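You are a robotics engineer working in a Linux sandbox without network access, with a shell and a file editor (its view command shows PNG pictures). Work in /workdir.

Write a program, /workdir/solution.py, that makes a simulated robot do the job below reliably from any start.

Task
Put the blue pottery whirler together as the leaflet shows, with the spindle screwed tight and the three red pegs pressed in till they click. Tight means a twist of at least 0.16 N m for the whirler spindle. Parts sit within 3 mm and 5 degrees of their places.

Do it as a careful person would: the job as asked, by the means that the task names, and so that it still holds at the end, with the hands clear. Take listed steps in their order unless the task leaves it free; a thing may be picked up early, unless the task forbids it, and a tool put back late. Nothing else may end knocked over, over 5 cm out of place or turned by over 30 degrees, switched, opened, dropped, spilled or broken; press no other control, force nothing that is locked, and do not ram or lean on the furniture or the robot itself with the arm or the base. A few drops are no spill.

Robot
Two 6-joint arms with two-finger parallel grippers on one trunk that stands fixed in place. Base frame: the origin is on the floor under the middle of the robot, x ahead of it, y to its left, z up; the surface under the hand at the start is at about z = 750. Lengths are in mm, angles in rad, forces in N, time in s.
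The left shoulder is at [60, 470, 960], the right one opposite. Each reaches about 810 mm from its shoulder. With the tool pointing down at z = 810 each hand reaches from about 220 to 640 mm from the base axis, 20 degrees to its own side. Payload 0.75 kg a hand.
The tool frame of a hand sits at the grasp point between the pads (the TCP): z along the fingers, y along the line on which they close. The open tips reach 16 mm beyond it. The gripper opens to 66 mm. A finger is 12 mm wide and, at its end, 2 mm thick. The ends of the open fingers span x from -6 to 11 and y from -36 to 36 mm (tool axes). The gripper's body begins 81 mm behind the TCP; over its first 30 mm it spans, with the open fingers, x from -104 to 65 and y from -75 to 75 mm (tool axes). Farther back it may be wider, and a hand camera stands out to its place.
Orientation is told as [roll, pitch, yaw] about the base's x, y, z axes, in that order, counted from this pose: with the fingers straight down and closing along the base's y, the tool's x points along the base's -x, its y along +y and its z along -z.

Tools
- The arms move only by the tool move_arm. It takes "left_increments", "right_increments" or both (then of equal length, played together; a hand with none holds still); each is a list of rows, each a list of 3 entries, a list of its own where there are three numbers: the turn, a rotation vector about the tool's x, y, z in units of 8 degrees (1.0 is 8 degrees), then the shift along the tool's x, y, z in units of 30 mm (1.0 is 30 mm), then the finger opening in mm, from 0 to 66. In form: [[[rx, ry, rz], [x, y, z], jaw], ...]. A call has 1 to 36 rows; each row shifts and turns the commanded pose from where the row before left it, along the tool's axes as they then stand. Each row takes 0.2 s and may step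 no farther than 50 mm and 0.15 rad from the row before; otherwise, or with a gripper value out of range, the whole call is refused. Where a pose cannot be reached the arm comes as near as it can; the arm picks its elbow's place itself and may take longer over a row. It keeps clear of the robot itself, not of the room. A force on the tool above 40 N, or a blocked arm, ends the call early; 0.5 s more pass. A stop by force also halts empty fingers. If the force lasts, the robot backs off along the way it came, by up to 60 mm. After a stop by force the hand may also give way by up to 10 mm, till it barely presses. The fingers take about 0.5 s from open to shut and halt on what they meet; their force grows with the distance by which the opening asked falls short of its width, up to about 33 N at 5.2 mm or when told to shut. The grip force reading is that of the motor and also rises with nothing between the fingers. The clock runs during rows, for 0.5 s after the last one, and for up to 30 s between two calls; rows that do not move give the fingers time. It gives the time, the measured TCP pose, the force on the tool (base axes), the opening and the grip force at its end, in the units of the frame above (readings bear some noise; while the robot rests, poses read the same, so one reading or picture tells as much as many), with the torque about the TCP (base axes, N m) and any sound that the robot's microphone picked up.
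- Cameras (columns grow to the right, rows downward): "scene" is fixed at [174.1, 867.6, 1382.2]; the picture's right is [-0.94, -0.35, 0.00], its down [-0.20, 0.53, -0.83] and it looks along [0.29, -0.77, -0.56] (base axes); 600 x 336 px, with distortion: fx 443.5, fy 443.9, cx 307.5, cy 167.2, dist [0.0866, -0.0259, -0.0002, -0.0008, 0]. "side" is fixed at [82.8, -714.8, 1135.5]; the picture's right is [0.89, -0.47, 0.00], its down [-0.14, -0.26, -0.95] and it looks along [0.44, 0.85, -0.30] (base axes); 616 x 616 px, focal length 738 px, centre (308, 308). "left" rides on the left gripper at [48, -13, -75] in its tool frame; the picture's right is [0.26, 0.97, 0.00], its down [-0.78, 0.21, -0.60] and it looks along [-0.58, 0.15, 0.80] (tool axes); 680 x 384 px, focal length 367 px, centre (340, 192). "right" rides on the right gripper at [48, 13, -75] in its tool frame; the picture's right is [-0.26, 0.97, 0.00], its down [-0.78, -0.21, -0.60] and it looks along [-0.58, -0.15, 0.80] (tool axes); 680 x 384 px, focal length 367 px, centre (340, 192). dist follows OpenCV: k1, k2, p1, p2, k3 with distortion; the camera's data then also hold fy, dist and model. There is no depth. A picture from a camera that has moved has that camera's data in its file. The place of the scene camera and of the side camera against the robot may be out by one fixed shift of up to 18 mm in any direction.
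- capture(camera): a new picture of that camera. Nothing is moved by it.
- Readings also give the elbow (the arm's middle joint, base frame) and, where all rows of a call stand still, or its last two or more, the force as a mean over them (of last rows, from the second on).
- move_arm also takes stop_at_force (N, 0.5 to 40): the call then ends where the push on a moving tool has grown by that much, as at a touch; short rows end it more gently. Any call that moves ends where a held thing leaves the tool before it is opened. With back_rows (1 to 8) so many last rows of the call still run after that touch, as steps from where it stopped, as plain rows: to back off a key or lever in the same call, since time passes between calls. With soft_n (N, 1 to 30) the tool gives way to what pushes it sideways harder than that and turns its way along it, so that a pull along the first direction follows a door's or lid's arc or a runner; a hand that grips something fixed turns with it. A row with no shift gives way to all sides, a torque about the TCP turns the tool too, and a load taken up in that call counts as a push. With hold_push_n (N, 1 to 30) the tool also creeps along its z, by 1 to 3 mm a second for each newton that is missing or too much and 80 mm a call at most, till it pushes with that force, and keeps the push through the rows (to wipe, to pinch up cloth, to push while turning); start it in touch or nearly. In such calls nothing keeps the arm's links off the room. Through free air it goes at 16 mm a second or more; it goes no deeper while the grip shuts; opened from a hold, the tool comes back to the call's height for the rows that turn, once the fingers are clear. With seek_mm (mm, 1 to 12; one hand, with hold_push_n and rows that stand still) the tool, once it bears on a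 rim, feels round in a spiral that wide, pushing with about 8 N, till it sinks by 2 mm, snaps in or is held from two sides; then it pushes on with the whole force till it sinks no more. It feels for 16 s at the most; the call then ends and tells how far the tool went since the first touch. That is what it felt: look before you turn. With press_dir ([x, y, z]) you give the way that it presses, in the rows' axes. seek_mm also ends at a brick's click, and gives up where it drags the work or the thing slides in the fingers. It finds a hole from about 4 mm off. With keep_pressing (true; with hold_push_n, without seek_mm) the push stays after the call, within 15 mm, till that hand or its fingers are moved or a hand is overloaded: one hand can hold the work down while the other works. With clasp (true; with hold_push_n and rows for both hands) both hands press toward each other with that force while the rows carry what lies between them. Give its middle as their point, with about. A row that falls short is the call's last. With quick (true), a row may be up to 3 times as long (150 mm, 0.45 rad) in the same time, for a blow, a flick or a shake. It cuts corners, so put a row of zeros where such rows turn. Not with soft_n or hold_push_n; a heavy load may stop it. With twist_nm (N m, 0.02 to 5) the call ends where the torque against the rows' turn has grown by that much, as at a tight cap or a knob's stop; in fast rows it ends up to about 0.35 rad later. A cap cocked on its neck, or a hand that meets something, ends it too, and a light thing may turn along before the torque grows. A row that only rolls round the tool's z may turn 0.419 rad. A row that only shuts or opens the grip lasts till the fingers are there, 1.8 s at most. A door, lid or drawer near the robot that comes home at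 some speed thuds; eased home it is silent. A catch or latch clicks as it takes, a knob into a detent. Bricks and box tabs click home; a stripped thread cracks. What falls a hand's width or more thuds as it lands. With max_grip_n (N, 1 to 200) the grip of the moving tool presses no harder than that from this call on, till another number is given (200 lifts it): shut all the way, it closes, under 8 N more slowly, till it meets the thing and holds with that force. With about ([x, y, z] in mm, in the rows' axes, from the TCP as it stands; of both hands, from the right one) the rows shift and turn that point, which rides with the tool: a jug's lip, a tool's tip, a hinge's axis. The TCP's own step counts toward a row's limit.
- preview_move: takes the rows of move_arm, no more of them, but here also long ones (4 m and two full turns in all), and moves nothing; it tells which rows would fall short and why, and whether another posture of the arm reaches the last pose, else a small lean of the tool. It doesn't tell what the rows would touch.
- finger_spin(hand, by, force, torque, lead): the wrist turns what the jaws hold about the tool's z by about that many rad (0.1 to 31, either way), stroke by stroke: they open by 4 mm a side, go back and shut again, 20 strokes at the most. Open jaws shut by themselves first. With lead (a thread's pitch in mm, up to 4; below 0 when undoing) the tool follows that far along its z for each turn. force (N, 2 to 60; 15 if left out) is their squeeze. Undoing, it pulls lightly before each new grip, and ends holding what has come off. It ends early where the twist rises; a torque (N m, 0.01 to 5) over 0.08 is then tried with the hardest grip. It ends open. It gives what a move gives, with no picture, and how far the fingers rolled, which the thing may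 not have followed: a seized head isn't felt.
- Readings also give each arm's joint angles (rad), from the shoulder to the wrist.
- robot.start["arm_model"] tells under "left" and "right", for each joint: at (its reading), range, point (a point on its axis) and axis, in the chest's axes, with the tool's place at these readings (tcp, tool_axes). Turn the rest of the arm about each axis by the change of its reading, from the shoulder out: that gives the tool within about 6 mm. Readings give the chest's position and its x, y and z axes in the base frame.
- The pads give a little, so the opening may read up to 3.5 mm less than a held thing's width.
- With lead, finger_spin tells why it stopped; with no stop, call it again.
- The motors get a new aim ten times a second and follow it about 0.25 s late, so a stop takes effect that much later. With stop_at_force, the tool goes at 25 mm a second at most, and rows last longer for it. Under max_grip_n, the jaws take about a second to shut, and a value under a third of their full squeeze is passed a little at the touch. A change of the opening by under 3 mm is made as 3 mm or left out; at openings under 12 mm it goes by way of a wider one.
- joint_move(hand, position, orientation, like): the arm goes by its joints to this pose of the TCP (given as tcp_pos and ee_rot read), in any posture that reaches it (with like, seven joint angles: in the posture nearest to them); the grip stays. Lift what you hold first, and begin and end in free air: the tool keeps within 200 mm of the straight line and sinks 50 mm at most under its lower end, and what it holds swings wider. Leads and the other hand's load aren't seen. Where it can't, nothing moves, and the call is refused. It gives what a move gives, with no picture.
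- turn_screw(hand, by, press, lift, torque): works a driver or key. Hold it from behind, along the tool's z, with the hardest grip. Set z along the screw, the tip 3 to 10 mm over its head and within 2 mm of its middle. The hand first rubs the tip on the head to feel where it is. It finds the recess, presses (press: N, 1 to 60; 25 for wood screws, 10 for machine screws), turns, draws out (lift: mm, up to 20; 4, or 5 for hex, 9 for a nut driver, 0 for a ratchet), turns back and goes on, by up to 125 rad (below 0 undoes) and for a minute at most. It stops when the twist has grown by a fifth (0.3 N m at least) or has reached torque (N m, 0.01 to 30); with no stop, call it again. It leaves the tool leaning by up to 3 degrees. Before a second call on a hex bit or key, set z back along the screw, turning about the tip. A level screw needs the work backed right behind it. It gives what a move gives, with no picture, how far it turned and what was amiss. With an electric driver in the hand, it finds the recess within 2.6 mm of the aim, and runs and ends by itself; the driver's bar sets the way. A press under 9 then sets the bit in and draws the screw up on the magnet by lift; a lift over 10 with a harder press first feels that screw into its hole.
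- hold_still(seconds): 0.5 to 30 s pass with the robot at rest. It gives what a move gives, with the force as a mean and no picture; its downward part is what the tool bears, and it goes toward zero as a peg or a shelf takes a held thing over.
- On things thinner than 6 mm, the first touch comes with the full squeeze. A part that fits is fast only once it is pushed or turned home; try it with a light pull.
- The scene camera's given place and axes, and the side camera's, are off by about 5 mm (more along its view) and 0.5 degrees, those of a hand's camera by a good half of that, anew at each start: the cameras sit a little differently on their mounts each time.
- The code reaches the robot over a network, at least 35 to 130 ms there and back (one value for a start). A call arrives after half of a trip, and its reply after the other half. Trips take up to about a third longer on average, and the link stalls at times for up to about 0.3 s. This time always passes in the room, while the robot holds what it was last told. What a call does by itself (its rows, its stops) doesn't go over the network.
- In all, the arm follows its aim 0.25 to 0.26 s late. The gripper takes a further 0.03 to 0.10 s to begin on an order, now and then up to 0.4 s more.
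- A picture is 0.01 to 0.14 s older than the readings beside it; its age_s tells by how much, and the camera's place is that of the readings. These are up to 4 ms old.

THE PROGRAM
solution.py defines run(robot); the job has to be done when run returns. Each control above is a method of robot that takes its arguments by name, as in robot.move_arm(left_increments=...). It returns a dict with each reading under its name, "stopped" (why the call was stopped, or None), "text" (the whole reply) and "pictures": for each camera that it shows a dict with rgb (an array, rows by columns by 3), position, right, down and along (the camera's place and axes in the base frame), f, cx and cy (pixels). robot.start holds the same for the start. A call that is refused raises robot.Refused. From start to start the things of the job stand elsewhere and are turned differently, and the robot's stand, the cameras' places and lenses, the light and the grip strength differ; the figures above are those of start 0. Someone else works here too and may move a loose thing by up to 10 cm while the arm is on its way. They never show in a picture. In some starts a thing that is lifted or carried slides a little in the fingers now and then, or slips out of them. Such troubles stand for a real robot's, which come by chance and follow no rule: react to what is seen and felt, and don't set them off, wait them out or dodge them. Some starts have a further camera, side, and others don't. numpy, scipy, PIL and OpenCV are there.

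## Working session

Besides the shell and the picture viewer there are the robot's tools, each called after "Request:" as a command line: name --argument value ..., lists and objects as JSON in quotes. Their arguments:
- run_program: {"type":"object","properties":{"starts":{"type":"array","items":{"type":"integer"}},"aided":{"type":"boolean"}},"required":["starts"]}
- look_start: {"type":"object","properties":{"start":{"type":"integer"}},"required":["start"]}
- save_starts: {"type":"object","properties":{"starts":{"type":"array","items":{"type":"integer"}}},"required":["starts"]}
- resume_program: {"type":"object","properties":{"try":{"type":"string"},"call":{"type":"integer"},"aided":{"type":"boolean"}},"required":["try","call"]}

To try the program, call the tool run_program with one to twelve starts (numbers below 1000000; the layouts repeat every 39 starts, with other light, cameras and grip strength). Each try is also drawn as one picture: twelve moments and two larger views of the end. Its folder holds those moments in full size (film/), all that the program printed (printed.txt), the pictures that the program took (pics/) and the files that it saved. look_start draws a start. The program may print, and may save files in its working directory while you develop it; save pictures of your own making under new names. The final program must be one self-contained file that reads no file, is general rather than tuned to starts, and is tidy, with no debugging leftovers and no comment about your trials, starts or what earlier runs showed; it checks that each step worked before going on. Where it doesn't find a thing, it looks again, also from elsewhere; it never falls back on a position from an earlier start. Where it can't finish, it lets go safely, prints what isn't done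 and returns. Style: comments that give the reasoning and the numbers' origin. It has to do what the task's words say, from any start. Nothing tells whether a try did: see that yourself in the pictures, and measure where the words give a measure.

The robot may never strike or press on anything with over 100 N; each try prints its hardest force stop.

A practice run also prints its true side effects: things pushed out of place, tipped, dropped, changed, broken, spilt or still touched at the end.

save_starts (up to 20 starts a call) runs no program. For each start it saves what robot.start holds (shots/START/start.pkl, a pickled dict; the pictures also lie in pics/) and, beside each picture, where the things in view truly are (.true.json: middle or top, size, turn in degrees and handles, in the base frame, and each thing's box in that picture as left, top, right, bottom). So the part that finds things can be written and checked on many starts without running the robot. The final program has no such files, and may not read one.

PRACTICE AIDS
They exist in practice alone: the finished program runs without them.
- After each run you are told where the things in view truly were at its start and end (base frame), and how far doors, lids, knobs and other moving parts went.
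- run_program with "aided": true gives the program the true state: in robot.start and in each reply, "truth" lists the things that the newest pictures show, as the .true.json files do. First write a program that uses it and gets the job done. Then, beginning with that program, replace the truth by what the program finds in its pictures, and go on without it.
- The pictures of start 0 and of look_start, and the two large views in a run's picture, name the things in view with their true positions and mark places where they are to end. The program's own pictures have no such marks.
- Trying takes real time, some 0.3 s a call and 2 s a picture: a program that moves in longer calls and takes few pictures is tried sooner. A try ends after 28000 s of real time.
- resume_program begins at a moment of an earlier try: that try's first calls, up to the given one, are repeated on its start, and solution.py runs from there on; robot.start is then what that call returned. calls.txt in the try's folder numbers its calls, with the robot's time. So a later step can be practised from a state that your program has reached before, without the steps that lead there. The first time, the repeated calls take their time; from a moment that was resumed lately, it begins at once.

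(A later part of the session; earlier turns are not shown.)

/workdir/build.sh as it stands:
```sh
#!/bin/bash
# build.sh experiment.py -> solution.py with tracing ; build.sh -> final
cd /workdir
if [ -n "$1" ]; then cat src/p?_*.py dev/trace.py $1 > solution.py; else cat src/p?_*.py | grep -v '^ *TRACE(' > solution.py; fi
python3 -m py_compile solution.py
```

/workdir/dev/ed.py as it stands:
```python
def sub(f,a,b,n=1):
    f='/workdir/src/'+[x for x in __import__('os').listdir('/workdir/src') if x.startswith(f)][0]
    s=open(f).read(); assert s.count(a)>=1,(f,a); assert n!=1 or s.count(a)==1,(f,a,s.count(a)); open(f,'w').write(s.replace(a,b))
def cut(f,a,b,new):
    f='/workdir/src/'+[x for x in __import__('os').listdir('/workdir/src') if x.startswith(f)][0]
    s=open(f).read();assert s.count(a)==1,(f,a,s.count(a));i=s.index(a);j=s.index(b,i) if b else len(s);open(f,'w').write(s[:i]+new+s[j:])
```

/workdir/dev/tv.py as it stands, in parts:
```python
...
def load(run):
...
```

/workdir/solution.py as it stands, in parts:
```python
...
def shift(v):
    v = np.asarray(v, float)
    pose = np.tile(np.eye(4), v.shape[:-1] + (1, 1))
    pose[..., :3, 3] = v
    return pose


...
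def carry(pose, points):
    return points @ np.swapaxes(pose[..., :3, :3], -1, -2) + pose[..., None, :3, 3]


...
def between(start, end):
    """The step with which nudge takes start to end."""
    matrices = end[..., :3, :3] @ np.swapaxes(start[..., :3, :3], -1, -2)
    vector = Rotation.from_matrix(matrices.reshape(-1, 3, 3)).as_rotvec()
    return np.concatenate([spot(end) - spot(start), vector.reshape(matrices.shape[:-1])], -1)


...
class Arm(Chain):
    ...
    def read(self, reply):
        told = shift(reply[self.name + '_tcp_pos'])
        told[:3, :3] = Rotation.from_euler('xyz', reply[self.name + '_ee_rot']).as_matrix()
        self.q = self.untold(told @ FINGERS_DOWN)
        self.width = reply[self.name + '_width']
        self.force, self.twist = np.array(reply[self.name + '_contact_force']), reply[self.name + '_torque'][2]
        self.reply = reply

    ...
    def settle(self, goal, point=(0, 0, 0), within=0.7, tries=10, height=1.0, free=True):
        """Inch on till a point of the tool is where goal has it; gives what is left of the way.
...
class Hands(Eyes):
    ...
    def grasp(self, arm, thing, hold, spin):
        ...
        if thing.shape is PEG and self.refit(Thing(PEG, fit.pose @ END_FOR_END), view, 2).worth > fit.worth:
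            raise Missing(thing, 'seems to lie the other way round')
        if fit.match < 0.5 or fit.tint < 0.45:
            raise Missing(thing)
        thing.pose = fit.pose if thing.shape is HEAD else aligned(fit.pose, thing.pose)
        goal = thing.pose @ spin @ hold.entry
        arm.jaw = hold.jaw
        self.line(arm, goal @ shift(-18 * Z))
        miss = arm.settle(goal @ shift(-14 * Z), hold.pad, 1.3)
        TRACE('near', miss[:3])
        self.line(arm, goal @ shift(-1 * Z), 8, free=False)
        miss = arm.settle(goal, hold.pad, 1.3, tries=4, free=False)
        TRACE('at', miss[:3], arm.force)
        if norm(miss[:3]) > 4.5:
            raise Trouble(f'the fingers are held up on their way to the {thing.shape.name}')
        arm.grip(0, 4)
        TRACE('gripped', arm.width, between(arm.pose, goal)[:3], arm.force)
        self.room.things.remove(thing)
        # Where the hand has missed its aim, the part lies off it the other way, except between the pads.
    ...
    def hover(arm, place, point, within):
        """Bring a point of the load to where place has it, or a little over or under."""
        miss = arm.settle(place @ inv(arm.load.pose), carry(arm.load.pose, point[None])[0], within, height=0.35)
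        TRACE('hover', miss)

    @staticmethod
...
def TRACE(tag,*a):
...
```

```bash
cd /workdir && sed -n 1,300p src/p9*
```

```text
# -------------------------------------------------------------------- the job

# Heights over the table in the finished whirler: each part rests on the one below.
SPINDLE_SEAT = FOOT_TOP - HEX_BOTTOM
SPINDLE_START = SPINDLE_SEAT + 7  # Where the thread begins to take.
SHAFT_TOP = SPINDLE_SEAT + SPINDLE_TOP
HEAD_SEAT = SPINDLE_SEAT + HEX_TOP + 2 * THICKNESS[WASHER] + THICKNESS[BALL_RING]


class Job(Hands):
    """The steps of the leaflet."""

    def __init__(self, robot):
        super().__init__(robot)
        self.stack = []  # The parts that are on the foot.
        self.head = None  # The head, once it is among them.
        self.astray = []  # Parts that have to be found again.
        self.undone = ['spindle screwed tight', 'first washer', 'ball ring', 'second washer', 'head',
                       'first peg', 'second peg', 'third peg']

    def seat(self, height):
        return shift(spot(self.foot.pose) + height * Z)

    def look_at_whirler(self, arm, near=None):
        """Look at the whirler past whatever the hand holds, from a posture near this one if one is given."""
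        for attempt in range(4):
            mark = self.head or self.foot
            if near is None or attempt % 2:
                q = self.stands(arm, mark.middle + 25 * Z, (170, 260), 60, 25, 3000)
            else:
                q = near + self.chance.normal(size=(3000, 6)) * 75 / LEVERS
                q = q[arm.leeway(q) > 0.02]
            optics, cameras = self.optics, arm.camera(q)
            pixels = optics.pixels(carry(inv(cameras), carry(mark.pose, mark.shape.skin[::2])))
            shown = optics.look_up(optics.between_fingers(arm, arm.width if arm.load else OPEN, arm.load), pixels).mean(1)
            sight = spot(cameras) - mark.middle
            costs = (-4 * shown + norm(sight, axis=1) / 150 + np.abs(unit(sight)[:, 2] - 0.75) * 2
                     + np.abs((q - (arm.q if near is None else near)) * LEVERS).max(1) / 250)
            if arm.load:  # It is not carried past the whirler, since no hand gets at what falls close behind that.
                reach = apart(spot(arm.tool(q)), spot(arm.shoulder)) - apart(mark.middle, spot(arm.shoulder))
                costs += np.clip(reach / 70 + 0.3, 0, 1)
            for view in self.views[-2:]:  # What one picture has left in doubt, another from there would too.
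                costs += 0.8 * np.exp(-(norm(spot(cameras) - view.eye, axis=1) / 60) ** 2)
            if not self.go_to_best(arm, q, costs):
                raise Trouble('no place to see the whirler from')
            view = self.look(arm)
            if self.see_whirler(view):
                return view
            if attempt or not arm.load:  # A load may just have been in the way.
                self.find_whirler()
        raise Trouble('the whirler does not show clearly')

    def see_whirler(self, view):
        """Bring the places of the foot and all that is on it up to date, if the view shows it."""
        if self.head:
            fit = self.refit(self.head, view.past([]), 6, spread(60, 3) * DEG, doubt([10, 10, 1.5, 1, 1, 15]))
        else:
            level = Thing(FOOT, shift(np.r_[self.foot.middle[:2], TABLE]))
            fit = self.refit(level, view.past(self.stack), 6)
        TRACE('whirler', self.head or self.foot, fit)
        seen = fit.match > 0.5 and fit.tint > 0.45 and fit.match * fit.visible > 0.11
        if seen:
            self.move_whirler(fit.pose)
            # The head looks the same after a third of a turn, but for the pegs that are in.
            pegs = np.reshape([part.middle for part in self.stack if part.shape is PEG], (-1, 3))
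            poses = fit.pose @ turn(Z, around(3))
            red = view.look_up(view.colour('red'), view.project(carry(poses @ inv(fit.pose), pegs)), 0.3).sum(1)
            if red.max() > red[0] + 0.8:
                self.move_whirler(poses[red.argmax()])
        return seen

    def move_whirler(self, pose):
        """Note that the whirler's widest part has this pose."""
        mark = self.head or self.foot
        step = between(mark.pose, pose) * [1, 1, 1, 0, 0, mark is self.head]
        change = nudge(mark.pose, step) @ inv(mark.pose)
        for thing in [self.foot] + self.stack:
            onto_axis = shift(np.r_[(spot(pose) - spot(thing.pose))[:2], step[2]])
            thing.pose = (change if thing.shape in (HEAD, PEG) else onto_axis) @ thing.pose

    def find_whirler(self):
        mark, things = self.head or self.foot, self.room.things
        self.room.things = [thing for thing in things if thing not in [self.foot] + self.stack]
        try:
            tall = max(carry(thing.pose, thing.shape.skin)[:, 2].max() for thing in [self.foot] + self.stack) - TABLE
            self.move_whirler(self.look_for(mark.shape, [HEAD_SEAT if self.head else 0], mark.middle, tall)[0])
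        finally:
            self.room.things = things if self.foot in things else things + [self.foot]

    def fetch(self, thing, places):
        """Take a part in a grip that suits one of places, laying it down first if need be; gives the arm."""
        for _ in range(4):
            arm, hold, spin, rest = plan(self.arms, thing, places, self.besides(thing), self.besides(thing))
            self.take(arm, thing, hold, spin)
            if rest is None:
                return arm
            self.lay_down(arm, rest[None])
        raise Trouble(f'no good grip on the {thing.shape.name}')

    def insert(self, arm, places, entry, point):
        """Start the load into or onto the whirler, which its point meets entry above one of places.

        Gives that place, and how far the load has gone in.
        """
        for _ in range(4):
            place = self.best_put(arm, places())
            view = self.look_at_whirler(arm, arm.solve(shift((entry + 40) * Z) @ place @ inv(arm.load.pose)))
            self.check_grip(arm)
            self.see_load(arm, view)
            place = self.best_put(arm, places())
            arm.shunned.append(place @ inv(arm.load.pose))
            self.travel(arm, arm.solve(shift((entry + 22) * Z) @ place @ inv(arm.load.pose)))
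            self.hover(arm, shift((entry + 10) * Z) @ place, point, 2.0)
            # One picture of both from here leaves out what the calibration has missed.
            view = self.look(arm)
            self.check_grip(arm)
            if self.see_load(arm, view) and arm.load.shape is SPINDLE:
                continue  # It has slid, and against the foot its mirroring sides show too faintly to say how.
            mark = self.head or self.foot
            group = Group([mark] + [thing for thing in [self.foot] + self.stack if thing is not mark])
            fit = Fit(group, mark.pose, [view.past([])], doubt([1, 1, 0.7, 0.2, 0.2, 2 if self.head else 0.01]), 1.5)
            TRACE('group', between(mark.pose, fit.pose) * [1, 1, 1, 57, 57, 57], fit.match, fit.visible)
            if fit.match > 0.4:
                place = fit.pose @ inv(mark.pose) @ place
            elif fit.match < 0.25 < fit.visible:
                continue  # The whirler has been moved since the last look.
            place = aligned(shift(spot(place)), arm.pose @ arm.load.pose)
            self.hover(arm, shift((entry + 4) * Z) @ place, point, 1.0)
            off = self.feel_in(arm, shift(entry * Z) @ place, point)
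            TRACE('inserted', entry, off)
            if -off[2] > {SPINDLE: 1, PEG: 1.5}.get(arm.load.shape, 2.5) and norm(off[:2]) < ASTRAY:
                arm.shunned.pop()
                # Sight and touch are about equally good, so the place is taken half way between them.
                return shift(off * [0.5, 0.5, 0]) @ place, -off[2]
            self.line(arm, shift(25 * Z) @ arm.pose, 12)
        raise Trouble(f'the {arm.load.shape.name} does not go into its place')

    def height_on_shaft(self, part, height, view):
        """How far over its seat at this height a view shows a ring or the head on the shaft, or None."""
        tilts = turn(np.r_[[0 * Z], circle(10 * DEG, 0, 6), circle(21 * DEG, 0, 10)]) if part.shape in THICKNESS else turn(Z, part.shape.headings)
        rises = grid([0], [0], np.arange(-1, SHAFT_TOP - height + 2))
        fits = [Fit(part.shape, guess, [view], doubt([1.5, 1.5, 2, 4, 4, 10]), 2)
                for _, guess in best_poses([view], part.shape, self.seat(height) @ tilts, rises, 1, 2)]
        fit = max(fits, key=lambda fit: fit.match)
        TRACE('on shaft', height, fit)
        rise = spot(fit.pose)[2] - spot(self.seat(height))[2]
        if fit.match < 0.5 or fit.tint < 0.45 or rise < -3.5:
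            return None
        part.pose = fit.pose
        return rise

    def comb_down(self, part, height):
        """Push a ring or the head that hangs on the shaft down to its seat, with a finger on each side."""
        arm, top = self.left, height + part.shape.high[2]
        arm.jaw = 23
        # If it hangs askew, one finger has to meet its high side.
        across = np.arctan2(part.pose[1, 2], part.pose[0, 2]) + np.array([-0.5, 0.5]) * np.pi
        tools = self.seat(top + FINGERTIP) @ turn(Z, across) @ FINGERS_DOWN @ shift(-PAD_X * X)
        goal = tools[np.abs(arm.solve(tools)[:, 5]).argmin()]
        rise = max(SHAFT_TOP, part.middle[2] - TABLE + part.shape.high[2]) - top + 10
        self.travel(arm, arm.solve(shift((rise + 25) * Z) @ goal))
        arm.settle(shift(rise * Z) @ goal, within=1.2)
        for left in np.arange(rise, -6, -6):
            self.line(arm, shift(left * Z) @ goal, 10, free=False)
        self.line(arm, shift((rise + 25) * Z) @ goal)

    def seated(self, part, height):
        """Look whether a ring or the head is on the shaft, and if so see that it is all the way down."""
        for attempt in range(4):
            others = self.besides(part)
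            self.room.things = others + [Thing(part.shape, self.seat(SHAFT_TOP))]
            try:
                q = self.stands(self.left, spot(self.seat(height + 20)), (150, 210) if part.shape in THICKNESS else (220, 280), 55, 25, 3000)
                if not self.go_to_best(self.left, q, np.abs((q - self.left.q) * LEVERS).max(1)):
                    raise Trouble('no place to see the whirler from')
            finally:
                self.room.things = others
            rise = self.height_on_shaft(part, height, self.look(self.left))
            if rise is not None and rise < 2.5:
                return True
            if rise is not None:
                self.room.things.append(part)
                self.comb_down(part, height)
            elif attempt:
                return False
        raise Lost(f'the {part.shape.name} is jammed on the shaft')

    def head_places(self):
        """The head is put on with no boss right behind the shaft, where the left hand reaches worst."""
        x, y, _ = spot(self.left.shoulder) - self.foot.middle
        return self.seat(HEAD_SEAT) @ turn(Z, np.arctan2(y, x) + np.array([0, 15, 30]) * DEG)

    def slip_on(self, part, height):
        """Slide a ring or the head down the shaft to this height."""
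        def places():
            return self.head_places() if part.shape is HEAD else self.seat(height)[None]

        if part not in self.stack:
            self.bring_within(585)  # Here the hand may lean, so it reaches a little farther than for the spindle.
            arm = self.fetch(part, places())
            entry = SHAFT_TOP - height
            place, depth = self.insert(arm, places, entry, 0 * Z)
            # A ring that has swung in the pads would only be wedged tighter by more pushing.
            left = entry - depth if depth < 4.5 else self.lower(arm, place, entry - 9)
            if left < entry - 8:
                left = self.lower(arm, place, 2, 12)
            TRACE('left', left)
            self.let_go(arm, shift(left * Z) @ place)
            rise = self.height_on_shaft(part, height, self.look(arm))
            if (left > 3 or rise is None or rise > 2.5) and not self.seated(part, height):
                raise Missing(part)
            self.note_on_whirler(part, height)

    def note_on_whirler(self, part, height):
        part.pose = aligned(self.seat(height), part.pose)
        self.room.things = self.besides(part) + [part]
        self.stack.append(part)
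        if part.shape is HEAD:
            self.head = part

    def loose_pins(self):
        return [part for part in self.room.of(PEG) + self.room.of(SPINDLE) if part not in self.stack]

    def stretch(self):
        return apart(self.foot.middle, spot(self.left.shoulder))

    def mount_place(self, stretch):
        """A place for the foot, about this far from the left shoulder, to which it can be pulled."""
        here, shoulder = spot(self.foot.pose), spot(self.left.shoulder)
        places = here + grid(spread(200, 8), spread(200, 8), [0])
        places = places[(np.abs(apart(places, shoulder) - stretch) < 15) & (places[:, 0] > self.room.of(LEAFLET)[0].pose[0, 3] - 330)]
        ways = np.linspace(here, places, 12)[2:]
        # Small parts can be taken out of the way; the others must be passed by.
        large = Room([thing for thing in self.room.things if thing.shape in (BOARD, HEAD)])
        small = Room(self.loose_pins() + self.room.of(LEAFLET))
        tight = [np.maximum(need - room.distance(ways + height * Z, table=False), 0).max(0)
                 for room, height, need in ((large, 12, 85), (large, 33, 85), (small, 8, 85))]
        return places[(apart(places, here) + 20 * tight[0] + 20 * tight[1] + 0.5 * tight[2]).argmin()]

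    def relay(self, part, places, later):
        """Move a part, if need be, to where it can be fetched for one of places when these things stand round it."""
        for _ in range(3):
            arm, hold, spin, rest = plan(self.arms, part, places, self.besides(part), later)
            if rest is None:
                return
            self.take(arm, part, hold, spin)
            self.lay_down(arm, rest[None])

    def clear_way(self, place):
        """Move the spindle and the pegs out of the foot's way to place."""
        feet = [Thing(FOOT, pose) for pose in shift(np.linspace(spot(self.foot.pose), place, 5)[1:])]
        for part in self.loose_pins():
            if Room(feet).distance(carry(part.pose, part.shape.skin), table=False).min() < 8:
                places = place + (BOSSES + (HEAD_SEAT - PEG_SHOULDER) * Z if part.shape is PEG else [SPINDLE_START * Z])
                self.relay(part, shift(places), [thing for thing in self.besides(part) if thing is not self.foot] + feet)

    def ready_pegs(self):
        """The head on the whirler will bar the way to pegs behind it, so those are moved first."""
        head = Thing(HEAD, self.head_places()[1])
        for peg in self.room.of(PEG):
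            later = [thing for thing in self.besides(peg) if thing.shape is not HEAD] + [head]
            self.relay(peg, head.pose @ shift(BOSSES - PEG_SHOULDER * Z), later)

    def drag_foot(self, place):
        """The foot is too heavy to lift, but it slides when pulled by its boss with about 20 N."""
        arm, holds = self.left, HOLDS[FOOT]
        poses = shift(np.linspace(spot(self.foot.pose), place, 3))
        tools = poses[:, None, None] @ turn(Z, around(72)) @ np.array([hold.tool for hold in holds])[:, None]
        passed = [thing for thing in self.besides(self.foot) if thing not in self.stack]
        costs = (effort(arm, tools[0], holds[0].jaw, self.besides(self.foot), 0.01)
                 + effort(arm, tools[1:], holds[0].jaw, passed, 0.01).sum(0))
        how, spin = np.unravel_index(costs.argmin(), costs.shape)
        TRACE('drag', place, costs.min(), holds[how])
        if np.isinf(costs.min()):
            raise Trouble('no way to pull the foot within reach')
        self.grasp(arm, self.foot, holds[how], turn(Z, around(72)[spin]))
        goal = shift(place - spot(self.foot.pose)) @ arm.pose
        for _ in range(30):
            way = between(arm.pose, goal)
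            if norm(way[:2]) < 8:
                break
            pull = arm.bend(15 * unit(way[:3] * [1, 1, 0]), arm.hold.pad)
            self.line(arm, nudge(goal, -way * [1, 1, 0, 0, 0, 0] * max(1 - 20 / norm(way[:2]), 0)), 6, free=False, bend=pull)
            TRACE('pull', between(arm.pose, goal)[:3], arm.force, arm.width)
            self.check_grip(arm)
        self.line(arm, arm.pose, 6, free=False)
        self.let_go(arm, shift(np.r_[spot(arm.pose @ arm.load.pose)[:2], TABLE]))
        self.move_whirler(self.foot.pose)
        self.look_at_whirler(arm)

    def bring_within(self, reach):
        """Pull the foot nearer if it stands farther than this from the left shoulder."""
        for _ in range(4):
            if self.stretch() < reach:
                return
            place = self.mount_place(reach - 31)
            self.clear_way(place)
            self.drag_foot(place)
        raise Trouble('the foot does not come within reach')
```

```bash
cd /workdir && sed -n 301,600p src/p9*; cat dev/e15.py dev/trace.py
```

```text
    def stand_spindle(self, spindle):
        """Set the spindle's thread into the foot's hole, where it stands by itself."""
        def places():
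            return self.seat(SPINDLE_START)[None]

        arm = self.fetch(spindle, places())
        self.let_go(arm, self.insert(arm, places, FOOT_TOP - SPINDLE_TIP - SPINDLE_START, SPINDLE_TIP * Z)[0])
        self.stack.append(spindle)

    def height_in_foot(self, spindle, view):
        """Fit the spindle's height and the turn of its hexagon; gives how far it is from home, or None."""
        poses = self.seat(SPINDLE_SEAT) @ turn(Z, around(60)[:10])
        guess = best_poses([view], SPINDLE, poses, grid(spread(3, 1), spread(3, 1), np.arange(-1, 9.5)), 1, 1)[0][1]
        fit = Fit(SPINDLE, guess, [view], doubt([0.5, 0.5, 3, 2, 2, 10]), 1.5)
        TRACE('spindle', fit)
        if fit.match < 0.5:
            return None
        left = spot(fit.pose)[2] - spot(self.seat(SPINDLE_SEAT))[2]
        spindle.pose = aligned(shift(spot(fit.pose) + max(-left, 0) * Z), fit.pose)
        return left

    def find_in_foot(self, spindle):
        """Look from up to three sides for the spindle in the foot; gives how far it is from home, or None."""
        for _ in range(3):
            left = self.height_in_foot(spindle, self.look_at_whirler(self.left))
            if left is not None:
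                return left
        return None

    def after_stroke(self, spindle):
        left = self.height_in_foot(spindle, self.look(self.left))
        if left is None:
            raise Trouble('the spindle is not where the hand has turned it')
        return left

    def over_spindle(self, spindle, tips, spins, roll):
        """The left hand's pose on the spindle's axis with its fingertips at this height on it, nearest to a roll."""
        tools = spindle.pose @ shift((tips + FINGERTIP) * Z) @ turn(Z, spins) @ FINGERS_DOWN
        return tools[np.abs(self.left.solve(tools)[:, 5] - roll).argmin()]

    def run_down(self, spindle):
        """Start the thread by the shaft, in strokes of the wrist.

        It has 7 to go at 1.5 a turn, so a stroke of 5.4 rad makes 1.3. The shaft would
        roll out of the pads as the thread comes home, so this ends well before that.
        """
        arm = self.left
        arm.jaw = OPEN
        self.travel(arm, arm.solve(self.over_spindle(spindle, HEX_TOP + 6, around(72), 2.7) @ LAST_LOOK))
        arm.jaw = 34
        self.line(arm, self.over_spindle(spindle, HEX_TOP + 18, around(72), 2.7))
        for _ in range(4):
            arm.settle(self.over_spindle(spindle, HEX_TOP + 7, around(720), 2.7), within=1.0)
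            arm.grip(0)
            free = arm.roll(-2.7, 0.2, twist_nm=0.12)
            TRACE('stroke', arm.width, arm.twist, arm.force, free)
            arm.grip(44)
            if not free:
                break
            arm.roll(2.7, 0.4)
            if self.after_stroke(spindle) < 2.7:
                break
        self.line(arm, shift(55 * Z) @ arm.pose)

    def twist_home(self):
        """Turn the gripped hexagon on for one stroke; tells whether it has become tight.

        The twist reading holds about 0.13 N m of the wrist's own friction and as
        much noise. So 0.42 in the mean of three is well over the 0.16 asked for, and
        not much more can be had: the foot turns along on the table.
        """
        arm, twists = self.left, []
        stopped = not arm.roll(-2.0, 0.06, twist_nm=0.15)
        while stopped and len(twists) < 16 and not (len(twists) > 2 and np.mean(twists[-3:]) > 0.42):
            arm.roll(arm.aim[5] - 0.02 * (arm.twist < 0.5), 0.03)
            twists.append(arm.twist)
            TRACE('tighten', arm.q[5], (arm.aim[5] - arm.q[5]) * 1000, arm.twist)
        arm.roll(arm.q[5], 0.05)
        return stopped and np.mean(twists[-3:]) > 0.34

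    def tighten(self, spindle):
        """Turn the spindle home by its hexagon, on which the pads cannot slip; a stroke makes 1 mm."""
        arm = self.left
        for _ in range(12):
            goal = self.over_spindle(spindle, HEX_BOTTOM + 4, around(6) + 30 * DEG, 2.2)
            arm.jaw = OPEN
            self.travel(arm, arm.solve(shift(60 * Z) @ goal))
            arm.jaw = 48
            self.line(arm, shift(20 * Z) @ goal)
            arm.settle(goal, within=1.2)
            arm.grip(0, 4)
            TRACE('hex', arm.width)
            tight = self.twist_home()
            arm.grip(48)
            self.line(arm, shift(30 * Z) @ arm.pose)
            arm.jaw = OPEN
            self.line(arm, shift(25 * Z) @ arm.pose)
            left = self.after_stroke(spindle)
            TRACE('home', tight, left)
            if tight and left < 3:
                return
        raise Trouble('the spindle does not get tight')

    def mount_spindle(self, spindle):
        self.bring_within(556)  # So far the arm reaches with its wrist 400 over the table, upright over the spindle.
        if spindle not in self.stack:
            self.stand_spindle(spindle)
        left = self.find_in_foot(spindle)
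        if left is None:
            raise Missing(spindle)
        if left > 4.5:
            self.run_down(spindle)
        self.tighten(spindle)

    def free_bosses(self):
        places = self.head.pose @ shift(BOSSES - PEG_SHOULDER * Z)
        return places[[all(apart(spot(place), part.middle) > 20 for part in self.stack if part.shape is PEG) for place in places]]

    def press(self, arm, home):
        """Push the held peg down toward home, harder and harder, and let it go; tells whether it has clicked."""
        goal, tip = home @ inv(arm.load.pose), carry(arm.load.pose, PEG_TIP * Z[None])[0]
        for force in range(6, 31, 3):  # The task's range for push fits.
            height = spot(arm.pose)[2] - spot(goal)[2]
            if arm.clicked or height < -6:  # So deep, the fingers must be sliding.
                break
            if force > 10 and height > 7:  # 9 N take a peg down to its catch.
                raise Trouble('the peg stands beside its hole')
            self.line(arm, shift((height - 1.5) * Z) @ goal, 4, free=False, bend=arm.bend(-force * Z, tip))
            TRACE('press', force, between(goal, arm.pose) * [1, 1, 1, 57, 57, 57], arm.force, arm.width, arm.clicked)
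        self.line(arm, shift((spot(arm.pose) - spot(goal)) * Z) @ goal, 4, free=False)
        if not arm.clicked:
            self.see_load(arm, self.look(arm))
            off = between(home, arm.pose @ arm.load.pose)
            if off[2] < -4.5 or norm(off[3:5]) > 10 * DEG:
                raise Trouble('the peg is not in its hole')
        self.let_go(arm, home)
        return arm.clicked

    def height_in_boss(self, peg, places, view):
        """How far over its home a view shows a peg in one of these bosses, or None."""
        fits = [Fit(PEG, best_poses([view], PEG, place[None], grid([0], [0], np.arange(-1, 13)), 1, 1)[0][1],
                    [view], doubt([1, 1, 2, 2, 2, 1]), 1.5) for place in places]
        fit, place = max(zip(fits, places), key=lambda pair: pair[0].match * pair[0].tint)
        TRACE('in boss', between(place, fit.pose)[:3], fit)
        if fit.match < 0.4 or fit.tint < 0.6:
            return None
        peg.pose = shift((spot(fit.pose) - spot(place)) * Z) @ place
        return spot(peg.pose)[2] - spot(place)[2]

    def press_in(self, peg):
        """Set a peg into a free boss, if it is not yet in one, and press it till it has clicked and sits home."""
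        arm, clicked = self.left, False
        if peg not in self.stack:
            arm = self.fetch(peg, self.free_bosses())
            home, _ = self.insert(arm, self.free_bosses, PEG_SHOULDER - PEG_TIP, PEG_TIP * Z)
            clicked = self.press(arm, home)
            self.stack.append(peg)
        for presses in range(4):
            view = self.look_at_whirler(arm)
            homes = self.head.pose @ shift(BOSSES - PEG_SHOULDER * Z)
            rise = self.height_in_boss(peg, homes[[apart(spot(homes), peg.middle).argmin()]], view)
            if rise is None:
                raise Missing(peg)
            # A peg that has not clicked stands 3 high. Should the click have gone unheard, it is home after a second push.
            if (clicked and rise < 2.5) or (presses and rise < 1.5):
                return
            # It was pushed askew. Standing free in its hole, it is upright for a new grip.
            arm, hold, spin, _ = plan(self.arms, peg, peg.pose[None], self.besides(peg), self.besides(peg))
            self.grasp(arm, peg, hold, spin)
            self.stack.remove(peg)
            clicked |= self.press(arm, shift(-rise * Z) @ arm.pose @ arm.load.pose)
            self.stack.append(peg)
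        raise Trouble('the peg does not click')

    def find_again(self, part):
        """Find a part that was moved or has fallen."""
        if part is self.foot:
            return self.find_whirler()
        self.room.things = self.besides(part)
        if part in self.stack:
            self.stack.remove(part)
        height = self.next_height()
        if part.shape in (WASHER, BALL_RING, HEAD) and apart(part.middle, self.foot.middle) < 25 and self.seated(part, height):
            return self.note_on_whirler(part, height)
        if part.shape is PEG and self.head and apart(part.middle, self.foot.middle) < 90:
            view = self.look_at_whirler(self.left)
            if self.height_in_boss(part, self.free_bosses(), view) is not None:
                self.room.things.append(part)
                return self.stack.append(part)
        if part.shape is SPINDLE and apart(part.middle, self.foot.middle) < 25:
            part.pose = self.seat(SPINDLE_START)
            self.room.things.append(part)
            if self.find_in_foot(part) is not None:
                return self.stack.append(part)
            self.room.things.remove(part)
        pose, views = self.look_for(part.shape, RING_LEVELS if part.shape in THICKNESS else [0], part.middle, fallen=True)
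        board, = self.room.of(BOARD)
        rings = [ring for ring in self.room.things + [part] if on_post(ring) and board.distance(ring.middle[None]) < 12]
        part.pose = pose
        self.room.things.append(part)
        if on_post(part) and apart(carry(board.pose, POSTS), part.middle).min() > 8:
            # A ring that sits at a post's height, but not on a known post, has been moved with its board.
            moved = self.find_board(part, views)
            if moved is not None:
                for ring in rings:
                    ring.pose = pose if ring is part else moved @ inv(board.pose) @ ring.pose
                board.pose = moved

    def next_height(self):
        return SPINDLE_SEAT + HEX_TOP + sum(THICKNESS.get(part.shape, 0) for part in self.stack)

    def make_room(self, part):
        """Take the loose head away from a part that no grip can get at, or else pull the foot away from it."""
        for head in self.room.of(HEAD) if not self.head else []:
            if part is not head and apart(part.middle, head.middle) < 200:  # So far it can bar a leaning hand.
                self.empty(self.fetch(head, self.head_places()))
            elif apart(part.middle, self.foot.middle) < 200:
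                self.bring_within(max(self.stretch() - 40, 430))

    def recover(self, trouble):
        """Get back to empty hands, with the place of every part known."""
        if isinstance(trouble, Missing) and trouble.thing not in self.astray:
            self.astray.append(trouble.thing)
        for arm in self.arms:
            self.astray += filter(None, [self.back_off(arm)])
        for arm in self.arms:
            self.empty(arm)
        if isinstance(trouble, Hemmed):
            self.make_room(trouble.thing)
        while self.astray:
            self.find_again(self.astray[0])
            del self.astray[0]

    def attempt(self, step, *arguments):
        """Do a step; after trouble, put things right and do it again."""
        last = None
        for _ in range(12):
            try:
                if last:
                    self.recover(last)
                return step(*arguments)
            except (Trouble, self.robot.Refused, ValueError) as trouble:  # A fit to nothing is a ValueError.
                print(f'Trouble: {trouble}')
                TRACE('trouble', trouble, where())
                last = trouble
        raise Lost('the trouble does not end')

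    def finish(self, step, *arguments):
        """Do the next step of the leaflet."""
        self.attempt(step, *arguments)
        print(f'Done: {self.undone.pop(0)}')
        TRACE('step', self)

    def assemble(self):
        self.attempt(self.calibrate)
        self.attempt(self.survey)
        TRACE('things', *self.room.things)
        TRACE('step', self)
        room = self.room
        (spindle,), (ring,), (head,), washers = room.of(SPINDLE), room.of(BALL_RING), room.of(HEAD), room.of(WASHER)
        self.finish(self.mount_spindle, spindle)
        for part in (washers[0], ring, washers[1]):
            self.finish(self.slip_on, part, self.next_height())
        self.attempt(self.ready_pegs)
        self.finish(self.slip_on, head, HEAD_SEAT)
        # The right hand reaches only the bosses on its own side, so its pegs go first.
        for peg in sorted(room.of(PEG), key=lambda peg: peg.middle[1]):
            self.finish(self.press_in, peg)

    def withdraw(self):
        """End with both hands empty and clear of everything."""
        def release(arm):
            if arm.load:  # There was no place to lay it, so it is set on whatever lies below.
                self.lower(arm, shift(np.r_[arm.pose[:2, 3], TABLE] - spot(arm.pose)) @ arm.pose @ arm.load.pose, 0, 7)
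                self.let_go(arm, arm.pose @ arm.load.pose)

        for arm in self.arms:
            for step in (self.back_off, self.empty, release, lambda arm: self.travel(arm, PARKED)):
                try:
                    step(arm)
                except (Trouble, self.robot.Refused, ValueError) as trouble:
                    print(f'Trouble: {trouble}')


def run(robot):
    job = Job(robot)
    try:
        job.assemble()
    except Exception as reason:  # Whatever has gone wrong, the hands still have to let go safely.
        print(f'Giving up: {reason}. Not done: {", ".join(job.undone)}.')
        TRACE('crash', repr(reason), where())
    job.withdraw()
_run=run
def run(robot):
    try: _run(Counted(robot))
    except Exception as x: print('CRASH',repr(x),where())
    TRACE('end');save_log()
import pickle,time,os
np.set_printoptions(precision=2,suppress=True,linewidth=250)
class Counted:
    """counts calls as calls.txt does, logs replies"""
    n=0;clock=0
    def __init__(s,r): s.r=r;s.start=r.start;s.Refused=r.Refused
    def __getattr__(s,k):
        f=getattr(s.r,k)
        def g(**a):
            out=f(**a);Counted.n+=1;Counted.clock=out.get('clock',Counted.clock)
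            if k!='capture':
                extra=[l for l in out['text'].split('\n') if not l.startswith(('left','right','chest','clock'))]
                if extra: TRACE('TEXT',extra,[x for x in out if not x.startswith(('left','right','chest','clock','text','stopped','pictures'))])
                LOG.append((Counted.n,k,a,{x:y for x,y in out.items() if x!='pictures'}))
            return out
        return g
LOG=[]
def TRACE(tag,*a):
    def f(x):
        if isinstance(x,Fit): return f"[{getattr(x.shape,'name','')} {spot(x.pose)} z{x.pose[:3,2]} m{x.match:.2f} v{x.visible:.2f} t{x.tint:.2f}]"
        if isinstance(x,Hold): return f'H(w{x.thickness:.0f} jaw{x.jaw:.0f} h{carry(x.tool,x.pad[None])[0,2]:.0f} tilt{np.arctan2(x.tool[0,2],-x.tool[2,2])/DEG:.0f} c{x.cost:.1f})'
        if isinstance(x,Chain): return x.name
        if isinstance(x,Shape): return x.name
        if isinstance(x,Thing): return f"<{x.shape.name} {spot(x.pose)} z{x.pose[:3,2]}>"
        if isinstance(x,np.ndarray) and x.shape==(4,4): return f"P{spot(x)}z{x[:3,2]}"
        if isinstance(x,np.ndarray) and x.size>12: return f"rms{np.sqrt(np.mean(x**2)):.2f}"
        if isinstance(x,float): return f"{x:.2f}"
        return str(x)
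    with open('trace.txt','a') as o: print(f'#{Counted.n} t{Counted.clock:.0f} c{time.process_time():.0f}',tag,*map(f,a),file=o)
    if tag=='step': checkpoint(*a)
SHAPES={s.name:s for s in (FOOT,SPINDLE,PEG,WASHER,BALL_RING,HEAD,BOARD,LEAFLET,RIM,SHEET)}
class _P(pickle.Pickler):
    def persistent_id(s,o):
        if isinstance(o,Shape): return ('shape',o.name)
        if isinstance(o,Counted): return ('robot',)
        if isinstance(o,type) and o.__name__ in ('Thing','Room','Arm','Eyes','Job','Hands','View','Hold','Job'): return ('class',o.__name__)
def checkpoint(job,*a):
    views=job.views;job.views=[]
    with open(f'state_{Counted.n}.pkl','wb') as o: _P(o).dump(job)
    job.views=views;save_log()
def save_log(): pickle.dump(LOG,open('log.pkl','wb'))
def restore(path,robot):
    class U(pickle.Unpickler):
        def persistent_load(s,p): return SHAPES[p[1]] if p[0]=='shape' else robot if p[0]=='robot' else globals()[p[1]]
    Counted.n=int(path.split('_')[-1][:-4])
    e=U(open(path,'rb')).load()
    for a in e.arms:
        a.__dict__.setdefault('shunned',[]);a.__dict__.setdefault('clicked',False);q,w=a.q,a.width;a.read(robot.start);TRACE('restore',a,(a.q-q)*1000,a.width-w,robot.start.get('stopped'))
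        assert np.abs(a.q-q).max()<.04 and abs(a.width-w)<3,'replay differs'
    return e
def dump_views(e,name='views.pkl'):
    pickle.dump(dict(err=[a.error for a in e.arms],wood=[a.wood for a in e.arms],foot=e.foot.pose,views=[(v.arm.name,v.q,v.width,cv2.imencode('.png',v.rgb)[1]) for v in e.views]),open(name,'wb'))
_look=Eyes.look
def _traced_look(s,arm):
    v=_look(s,arm);os.makedirs('looks',exist_ok=True);cv2.imwrite(f'looks/{Counted.n}.png',v.rgb[...,::-1])
    pickle.dump(dict(arm=arm.name,q=v.q,width=v.width,err=arm.error,wood=arm.wood,focal=v.focal,centre=v.centre,load=v.load and (v.load.shape.name,v.load.pose),pad=getattr(arm,'hold',None) and arm.hold.pad,things=[(t.shape.name,t.pose) for t in s.room.things]),open(f'looks/{Counted.n}.pkl','wb'))
    return v
Eyes.look=_traced_look
def where():
    import traceback
    return ' '.join(l.split(', in ')[1]+':'+l.split('line ')[1].split(',')[0] for l in traceback.format_exc().split('\n') if ', in ' in l)
```

```bash
cd /workdir && cat > /tmp/t1.py <<'EOF'
exec(open('dev/ed.py').read())
sub('p8',"""        miss = arm.settle(goal @ shift(-14 * Z), hold.pad, 1.3)
        TRACE('near', miss[:3])
""","""        arm.settle(goal @ shift(-14 * Z), hold.pad, 1.3)
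""")
sub('p8',"""        miss = arm.settle(place @ inv(arm.load.pose), carry(arm.load.pose, point[None])[0], within, height=0.35)
        TRACE('hover', miss)
""","""        arm.settle(place @ inv(arm.load.pose), carry(arm.load.pose, point[None])[0], within, height=0.35)
        TRACE('hover', between(place @ shift(point), arm.pose @ arm.load.pose @ shift(point))[:3])
""")
EOF
python3 /tmp/t1.py && ./build.sh && cat > dev/unused.py <<'EOF'
import ast,re,sys,collections
src=open('solution.py').read();t=ast.parse(src)
names=collections.Counter(re.findall(r'[A-Za-z_]\w*',re.sub(r'#.*','',src)))
for n in ast.walk(t):
    if isinstance(n,(ast.FunctionDef,ast.ClassDef)) and names[n.name]<2: print('def',n.name)
    if isinstance(n,ast.FunctionDef):
        st={x.id for x in ast.walk(n) if isinstance(x,ast.Name) and isinstance(x.ctx,ast.Store)}|{a.arg for a in n.args.args}
        ld={x.id for x in ast.walk(n) if isinstance(x,ast.Name) and isinstance(x.ctx,ast.Load)}
        if st-ld-{'_','self'}: print('local',n.name,st-ld-{'_','self'})
for n in t.body:
    if isinstance(n,ast.Assign):
        for x in ast.walk(n):
            if isinstance(x,ast.Name) and isinstance(x.ctx,ast.Store) and names[x.id]<2: print('global',x.id)
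    if isinstance(n,(ast.Import,ast.ImportFrom)):
        for a in n.names:
            if names[a.asname or a.name]<2: print('import',a.name)
at_s={x.attr for x in ast.walk(t) if isinstance(x,ast.Attribute) and isinstance(x.ctx,ast.Store)}
at_l={x.attr for x in ast.walk(t) if isinstance(x,ast.Attribute) and isinstance(x.ctx,ast.Load)}
print('attr',at_s-at_l)
print('long',[(i+1,len(l)) for i,l in enumerate(src.split('\n')) if len(l)>125])
print(len(src.split('\n')),len(src))
EOF
python3 dev/unused.py; ./build.sh dev/e15.py; cat dev/sum.py
```

```text
local seen {'most'}
attr {'force'}
long [(150, 129), (782, 126), (1057, 126), (1317, 131), (1324, 131), (1450, 131), (1479, 126), (1933, 146), (1965, 141), (2022, 134), (2201, 130), (2265, 127)]
2370 126787
# sum.py RUNPREFIX : troubles and step times per try
import glob,re,sys
for d in sorted(glob.glob(f'/workdir/runs/{sys.argv[1]}*')):
    T=open(d+'/trace.txt').read().split('\n');print(d.split('/')[-1],'steps',*[l.split()[0] for l in T if re.match(r'#\d+ t\d+ c\d+ (step|end)',l)])
    for l in T:
        if re.match(r'#\d+ t\d+ c\d+ trouble',l): print('   ',re.sub(r' t\d+ c\d+ trouble|attempt:\d+ |; the commanded pose is now the measured one|:\d+','',l)[:150])
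```

Request:
run_program --starts '[169,201,215,226]'

```text
start 169: the program ran to its end; ended at 1044 s after 486 calls; force stops 0; side effects: none; picture: runs/051_start169/film.png
truly, at the start (base frame, mm): bearing washer middle [396.0, -76.0, 779.0], turned 90.0 degrees; ball ring middle [471.0, -77.0, 780.0], turned 90.0 degrees; bearing washer middle [546.0, -77.0, 779.0], turned 90.0 degrees; spoked whirler head middle [438.0, 304.0, 770.0], turned -93.0 degrees; whirler spindle middle [304.0, 157.0, 763.0], turned 34.0 degrees; centring peg middle [640.0, -145.0, 758.0], turned 166.0 degrees; centring peg middle [281.0, 46.0, 758.0], turned -127.0 degrees; centring peg middle [594.0, 64.0, 758.0], turned -178.0 degrees; cast whirler foot middle [460.0, 115.0, 771.0], turned -90.0 degrees; leaflet middle [750.0, 205.0, 883.0], turned -87.0 degrees; whirler parts board middle [487.0, -47.0, 765.0], turned -90.0 degrees
truly, at the end (base frame, mm): bearing washer middle [393.0, 124.0, 811.0], turned 96.0 degrees; ball ring middle [393.0, 124.0, 819.0], turned 6.0 degrees; bearing washer middle [393.0, 124.0, 826.0], turned 66.0 degrees; spoked whirler head middle [393.0, 125.0, 850.0], turned -169.0 degrees; whirler spindle middle [393.0, 125.0, 821.0], turned 46.0 degrees; centring peg middle [340.0, 143.0, 880.0], turned -173.0 degrees; centring peg middle [404.0, 71.0, 880.0], turned 1.0 degrees; centring peg middle [435.0, 162.0, 880.0], turned 66.0 degrees
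Trouble: the spindle is not where it was
Done: spindle screwed tight
Done: first washer
Done: ball ring
Done: second washer
Trouble: the peg cannot be gripped as it seems to lie
Done: head
Done: first peg
Done: second peg
Done: third peg

start 201: the program ran to its end; ended at 933 s after 430 calls; force stops 0; side effects: none; picture: runs/051_start201/film.png
truly, at the start (base frame, mm): bearing washer middle [313.0, -128.0, 779.0], turned 89.0 degrees; ball ring middle [388.0, -129.0, 780.0], turned 89.0 degrees; bearing washer middle [463.0, -130.0, 779.0], turned 89.0 degrees; spoked whirler head middle [431.0, 266.0, 770.0], turned 83.0 degrees; whirler spindle middle [423.0, -209.0, 763.0], turned -20.0 degrees; centring peg middle [574.0, 130.0, 758.0], turned 135.0 degrees; centring peg middle [572.0, -191.0, 758.0], turned -176.0 degrees; centring peg middle [297.0, 80.0, 758.0], turned 46.0 degrees; whirler parts board middle [403.0, -99.0, 765.0], turned -91.0 degrees; cast whirler foot middle [460.0, 65.0, 771.0], turned -90.0 degrees
truly, at the end (base frame, mm): bearing washer middle [440.0, 81.0, 826.0], turned 110.0 degrees; ball ring middle [441.0, 81.0, 819.0], turned -26.0 degrees; bearing washer middle [440.0, 81.0, 811.0], turned -162.0 degrees; spoked whirler head middle [440.0, 81.0, 850.0], turned 58.0 degrees; whirler spindle middle [440.0, 81.0, 821.0], turned 57.0 degrees; centring peg middle [437.0, 26.0, 880.0], turned -137.0 degrees; centring peg middle [489.0, 107.0, 880.0], turned -155.0 degrees; centring peg middle [393.0, 111.0, 880.0], turned -134.0 degrees
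Done: spindle screwed tight
Done: first washer
Done: ball ring
Done: second washer
Done: head
Done: first peg
Done: second peg
Done: third peg

start 215: the program ran to its end; ended at 919 s after 451 calls; force stops 0; side effects: none; picture: runs/051_start215/film.png
truly, at the start (base frame, mm): bearing washer middle [334.0, -122.0, 779.0], turned 90.0 degrees; ball ring middle [409.0, -122.0, 780.0], turned 90.0 degrees; bearing washer middle [484.0, -122.0, 779.0], turned 90.0 degrees; spoked whirler head middle [446.0, 320.0, 770.0], turned -173.0 degrees; whirler spindle middle [300.0, 51.0, 763.0], turned -130.0 degrees; centring peg middle [341.0, 164.0, 758.0], turned -64.0 degrees; centring peg middle [559.0, 57.0, 758.0], turned 112.0 degrees; centring peg middle [550.0, -192.0, 758.0], turned -65.0 degrees; cast whirler foot middle [460.0, 115.0, 771.0], turned -90.0 degrees; whirler parts board middle [424.0, -92.0, 765.0], turned -90.0 degrees; leaflet middle [753.0, 54.0, 883.0], turned -93.0 degrees
truly, at the end (base frame, mm): bearing washer middle [457.0, 117.0, 826.0], turned 130.0 degrees; ball ring middle [456.0, 116.0, 819.0], turned -126.0 degrees; bearing washer middle [456.0, 117.0, 811.0], turned 19.0 degrees; spoked whirler head middle [456.0, 116.0, 850.0], turned 79.0 degrees; whirler spindle middle [456.0, 116.0, 821.0], turned 87.0 degrees; centring peg middle [401.0, 127.0, 880.0], turned -121.0 degrees; centring peg middle [492.0, 158.0, 880.0], turned -138.0 degrees; centring peg middle [474.0, 63.0, 880.0], turned -91.0 degrees
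Done: spindle screwed tight
Done: first washer
Trouble: the fingers are held up on their way to the ball ring
Done: ball ring
Done: second washer
Done: head
Done: first peg
Done: second peg
Done: third peg

start 226: the program ran to its end; ended at 790 s after 393 calls; force stops 0; side effects: none; picture: runs/051_start226/film.png
truly, at the start (base frame, mm): bearing washer middle [403.0, -147.0, 779.0], turned 88.0 degrees; ball ring middle [478.0, -150.0, 780.0], turned 88.0 degrees; bearing washer middle [553.0, -153.0, 779.0], turned 88.0 degrees; spoked whirler head middle [440.0, 311.0, 770.0], turned -172.0 degrees; whirler spindle middle [599.0, 8.0, 763.0], turned 39.0 degrees; centring peg middle [300.0, 157.0, 758.0], turned -146.0 degrees; centring peg middle [315.0, 82.0, 758.0], turned 71.0 degrees; centring peg middle [336.0, -17.0, 758.0], turned -12.0 degrees; cast whirler foot middle [460.0, 115.0, 771.0], turned -90.0 degrees; whirler parts board middle [495.0, -121.0, 765.0], turned -92.0 degrees; leaflet middle [769.0, 109.0, 883.0], turned -91.0 degrees
truly, at the end (base frame, mm): bearing washer middle [461.0, 116.0, 811.0], turned -4.0 degrees; ball ring middle [461.0, 115.0, 819.0], turned 19.0 degrees; bearing washer middle [460.0, 116.0, 826.0], turned 171.0 degrees; spoked whirler head middle [460.0, 116.0, 850.0], turned -163.0 degrees; whirler spindle middle [460.0, 116.0, 821.0], turned 76.0 degrees; centring peg middle [476.0, 63.0, 880.0], turned -168.0 degrees; centring peg middle [498.0, 156.0, 880.0], turned 53.0 degrees; centring peg middle [406.0, 129.0, 880.0], turned -145.0 degrees
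Done: spindle screwed tight
Done: first washer
Done: ball ring
Done: second washer
Done: head
Done: first peg
Done: second peg
Done: third peg
```

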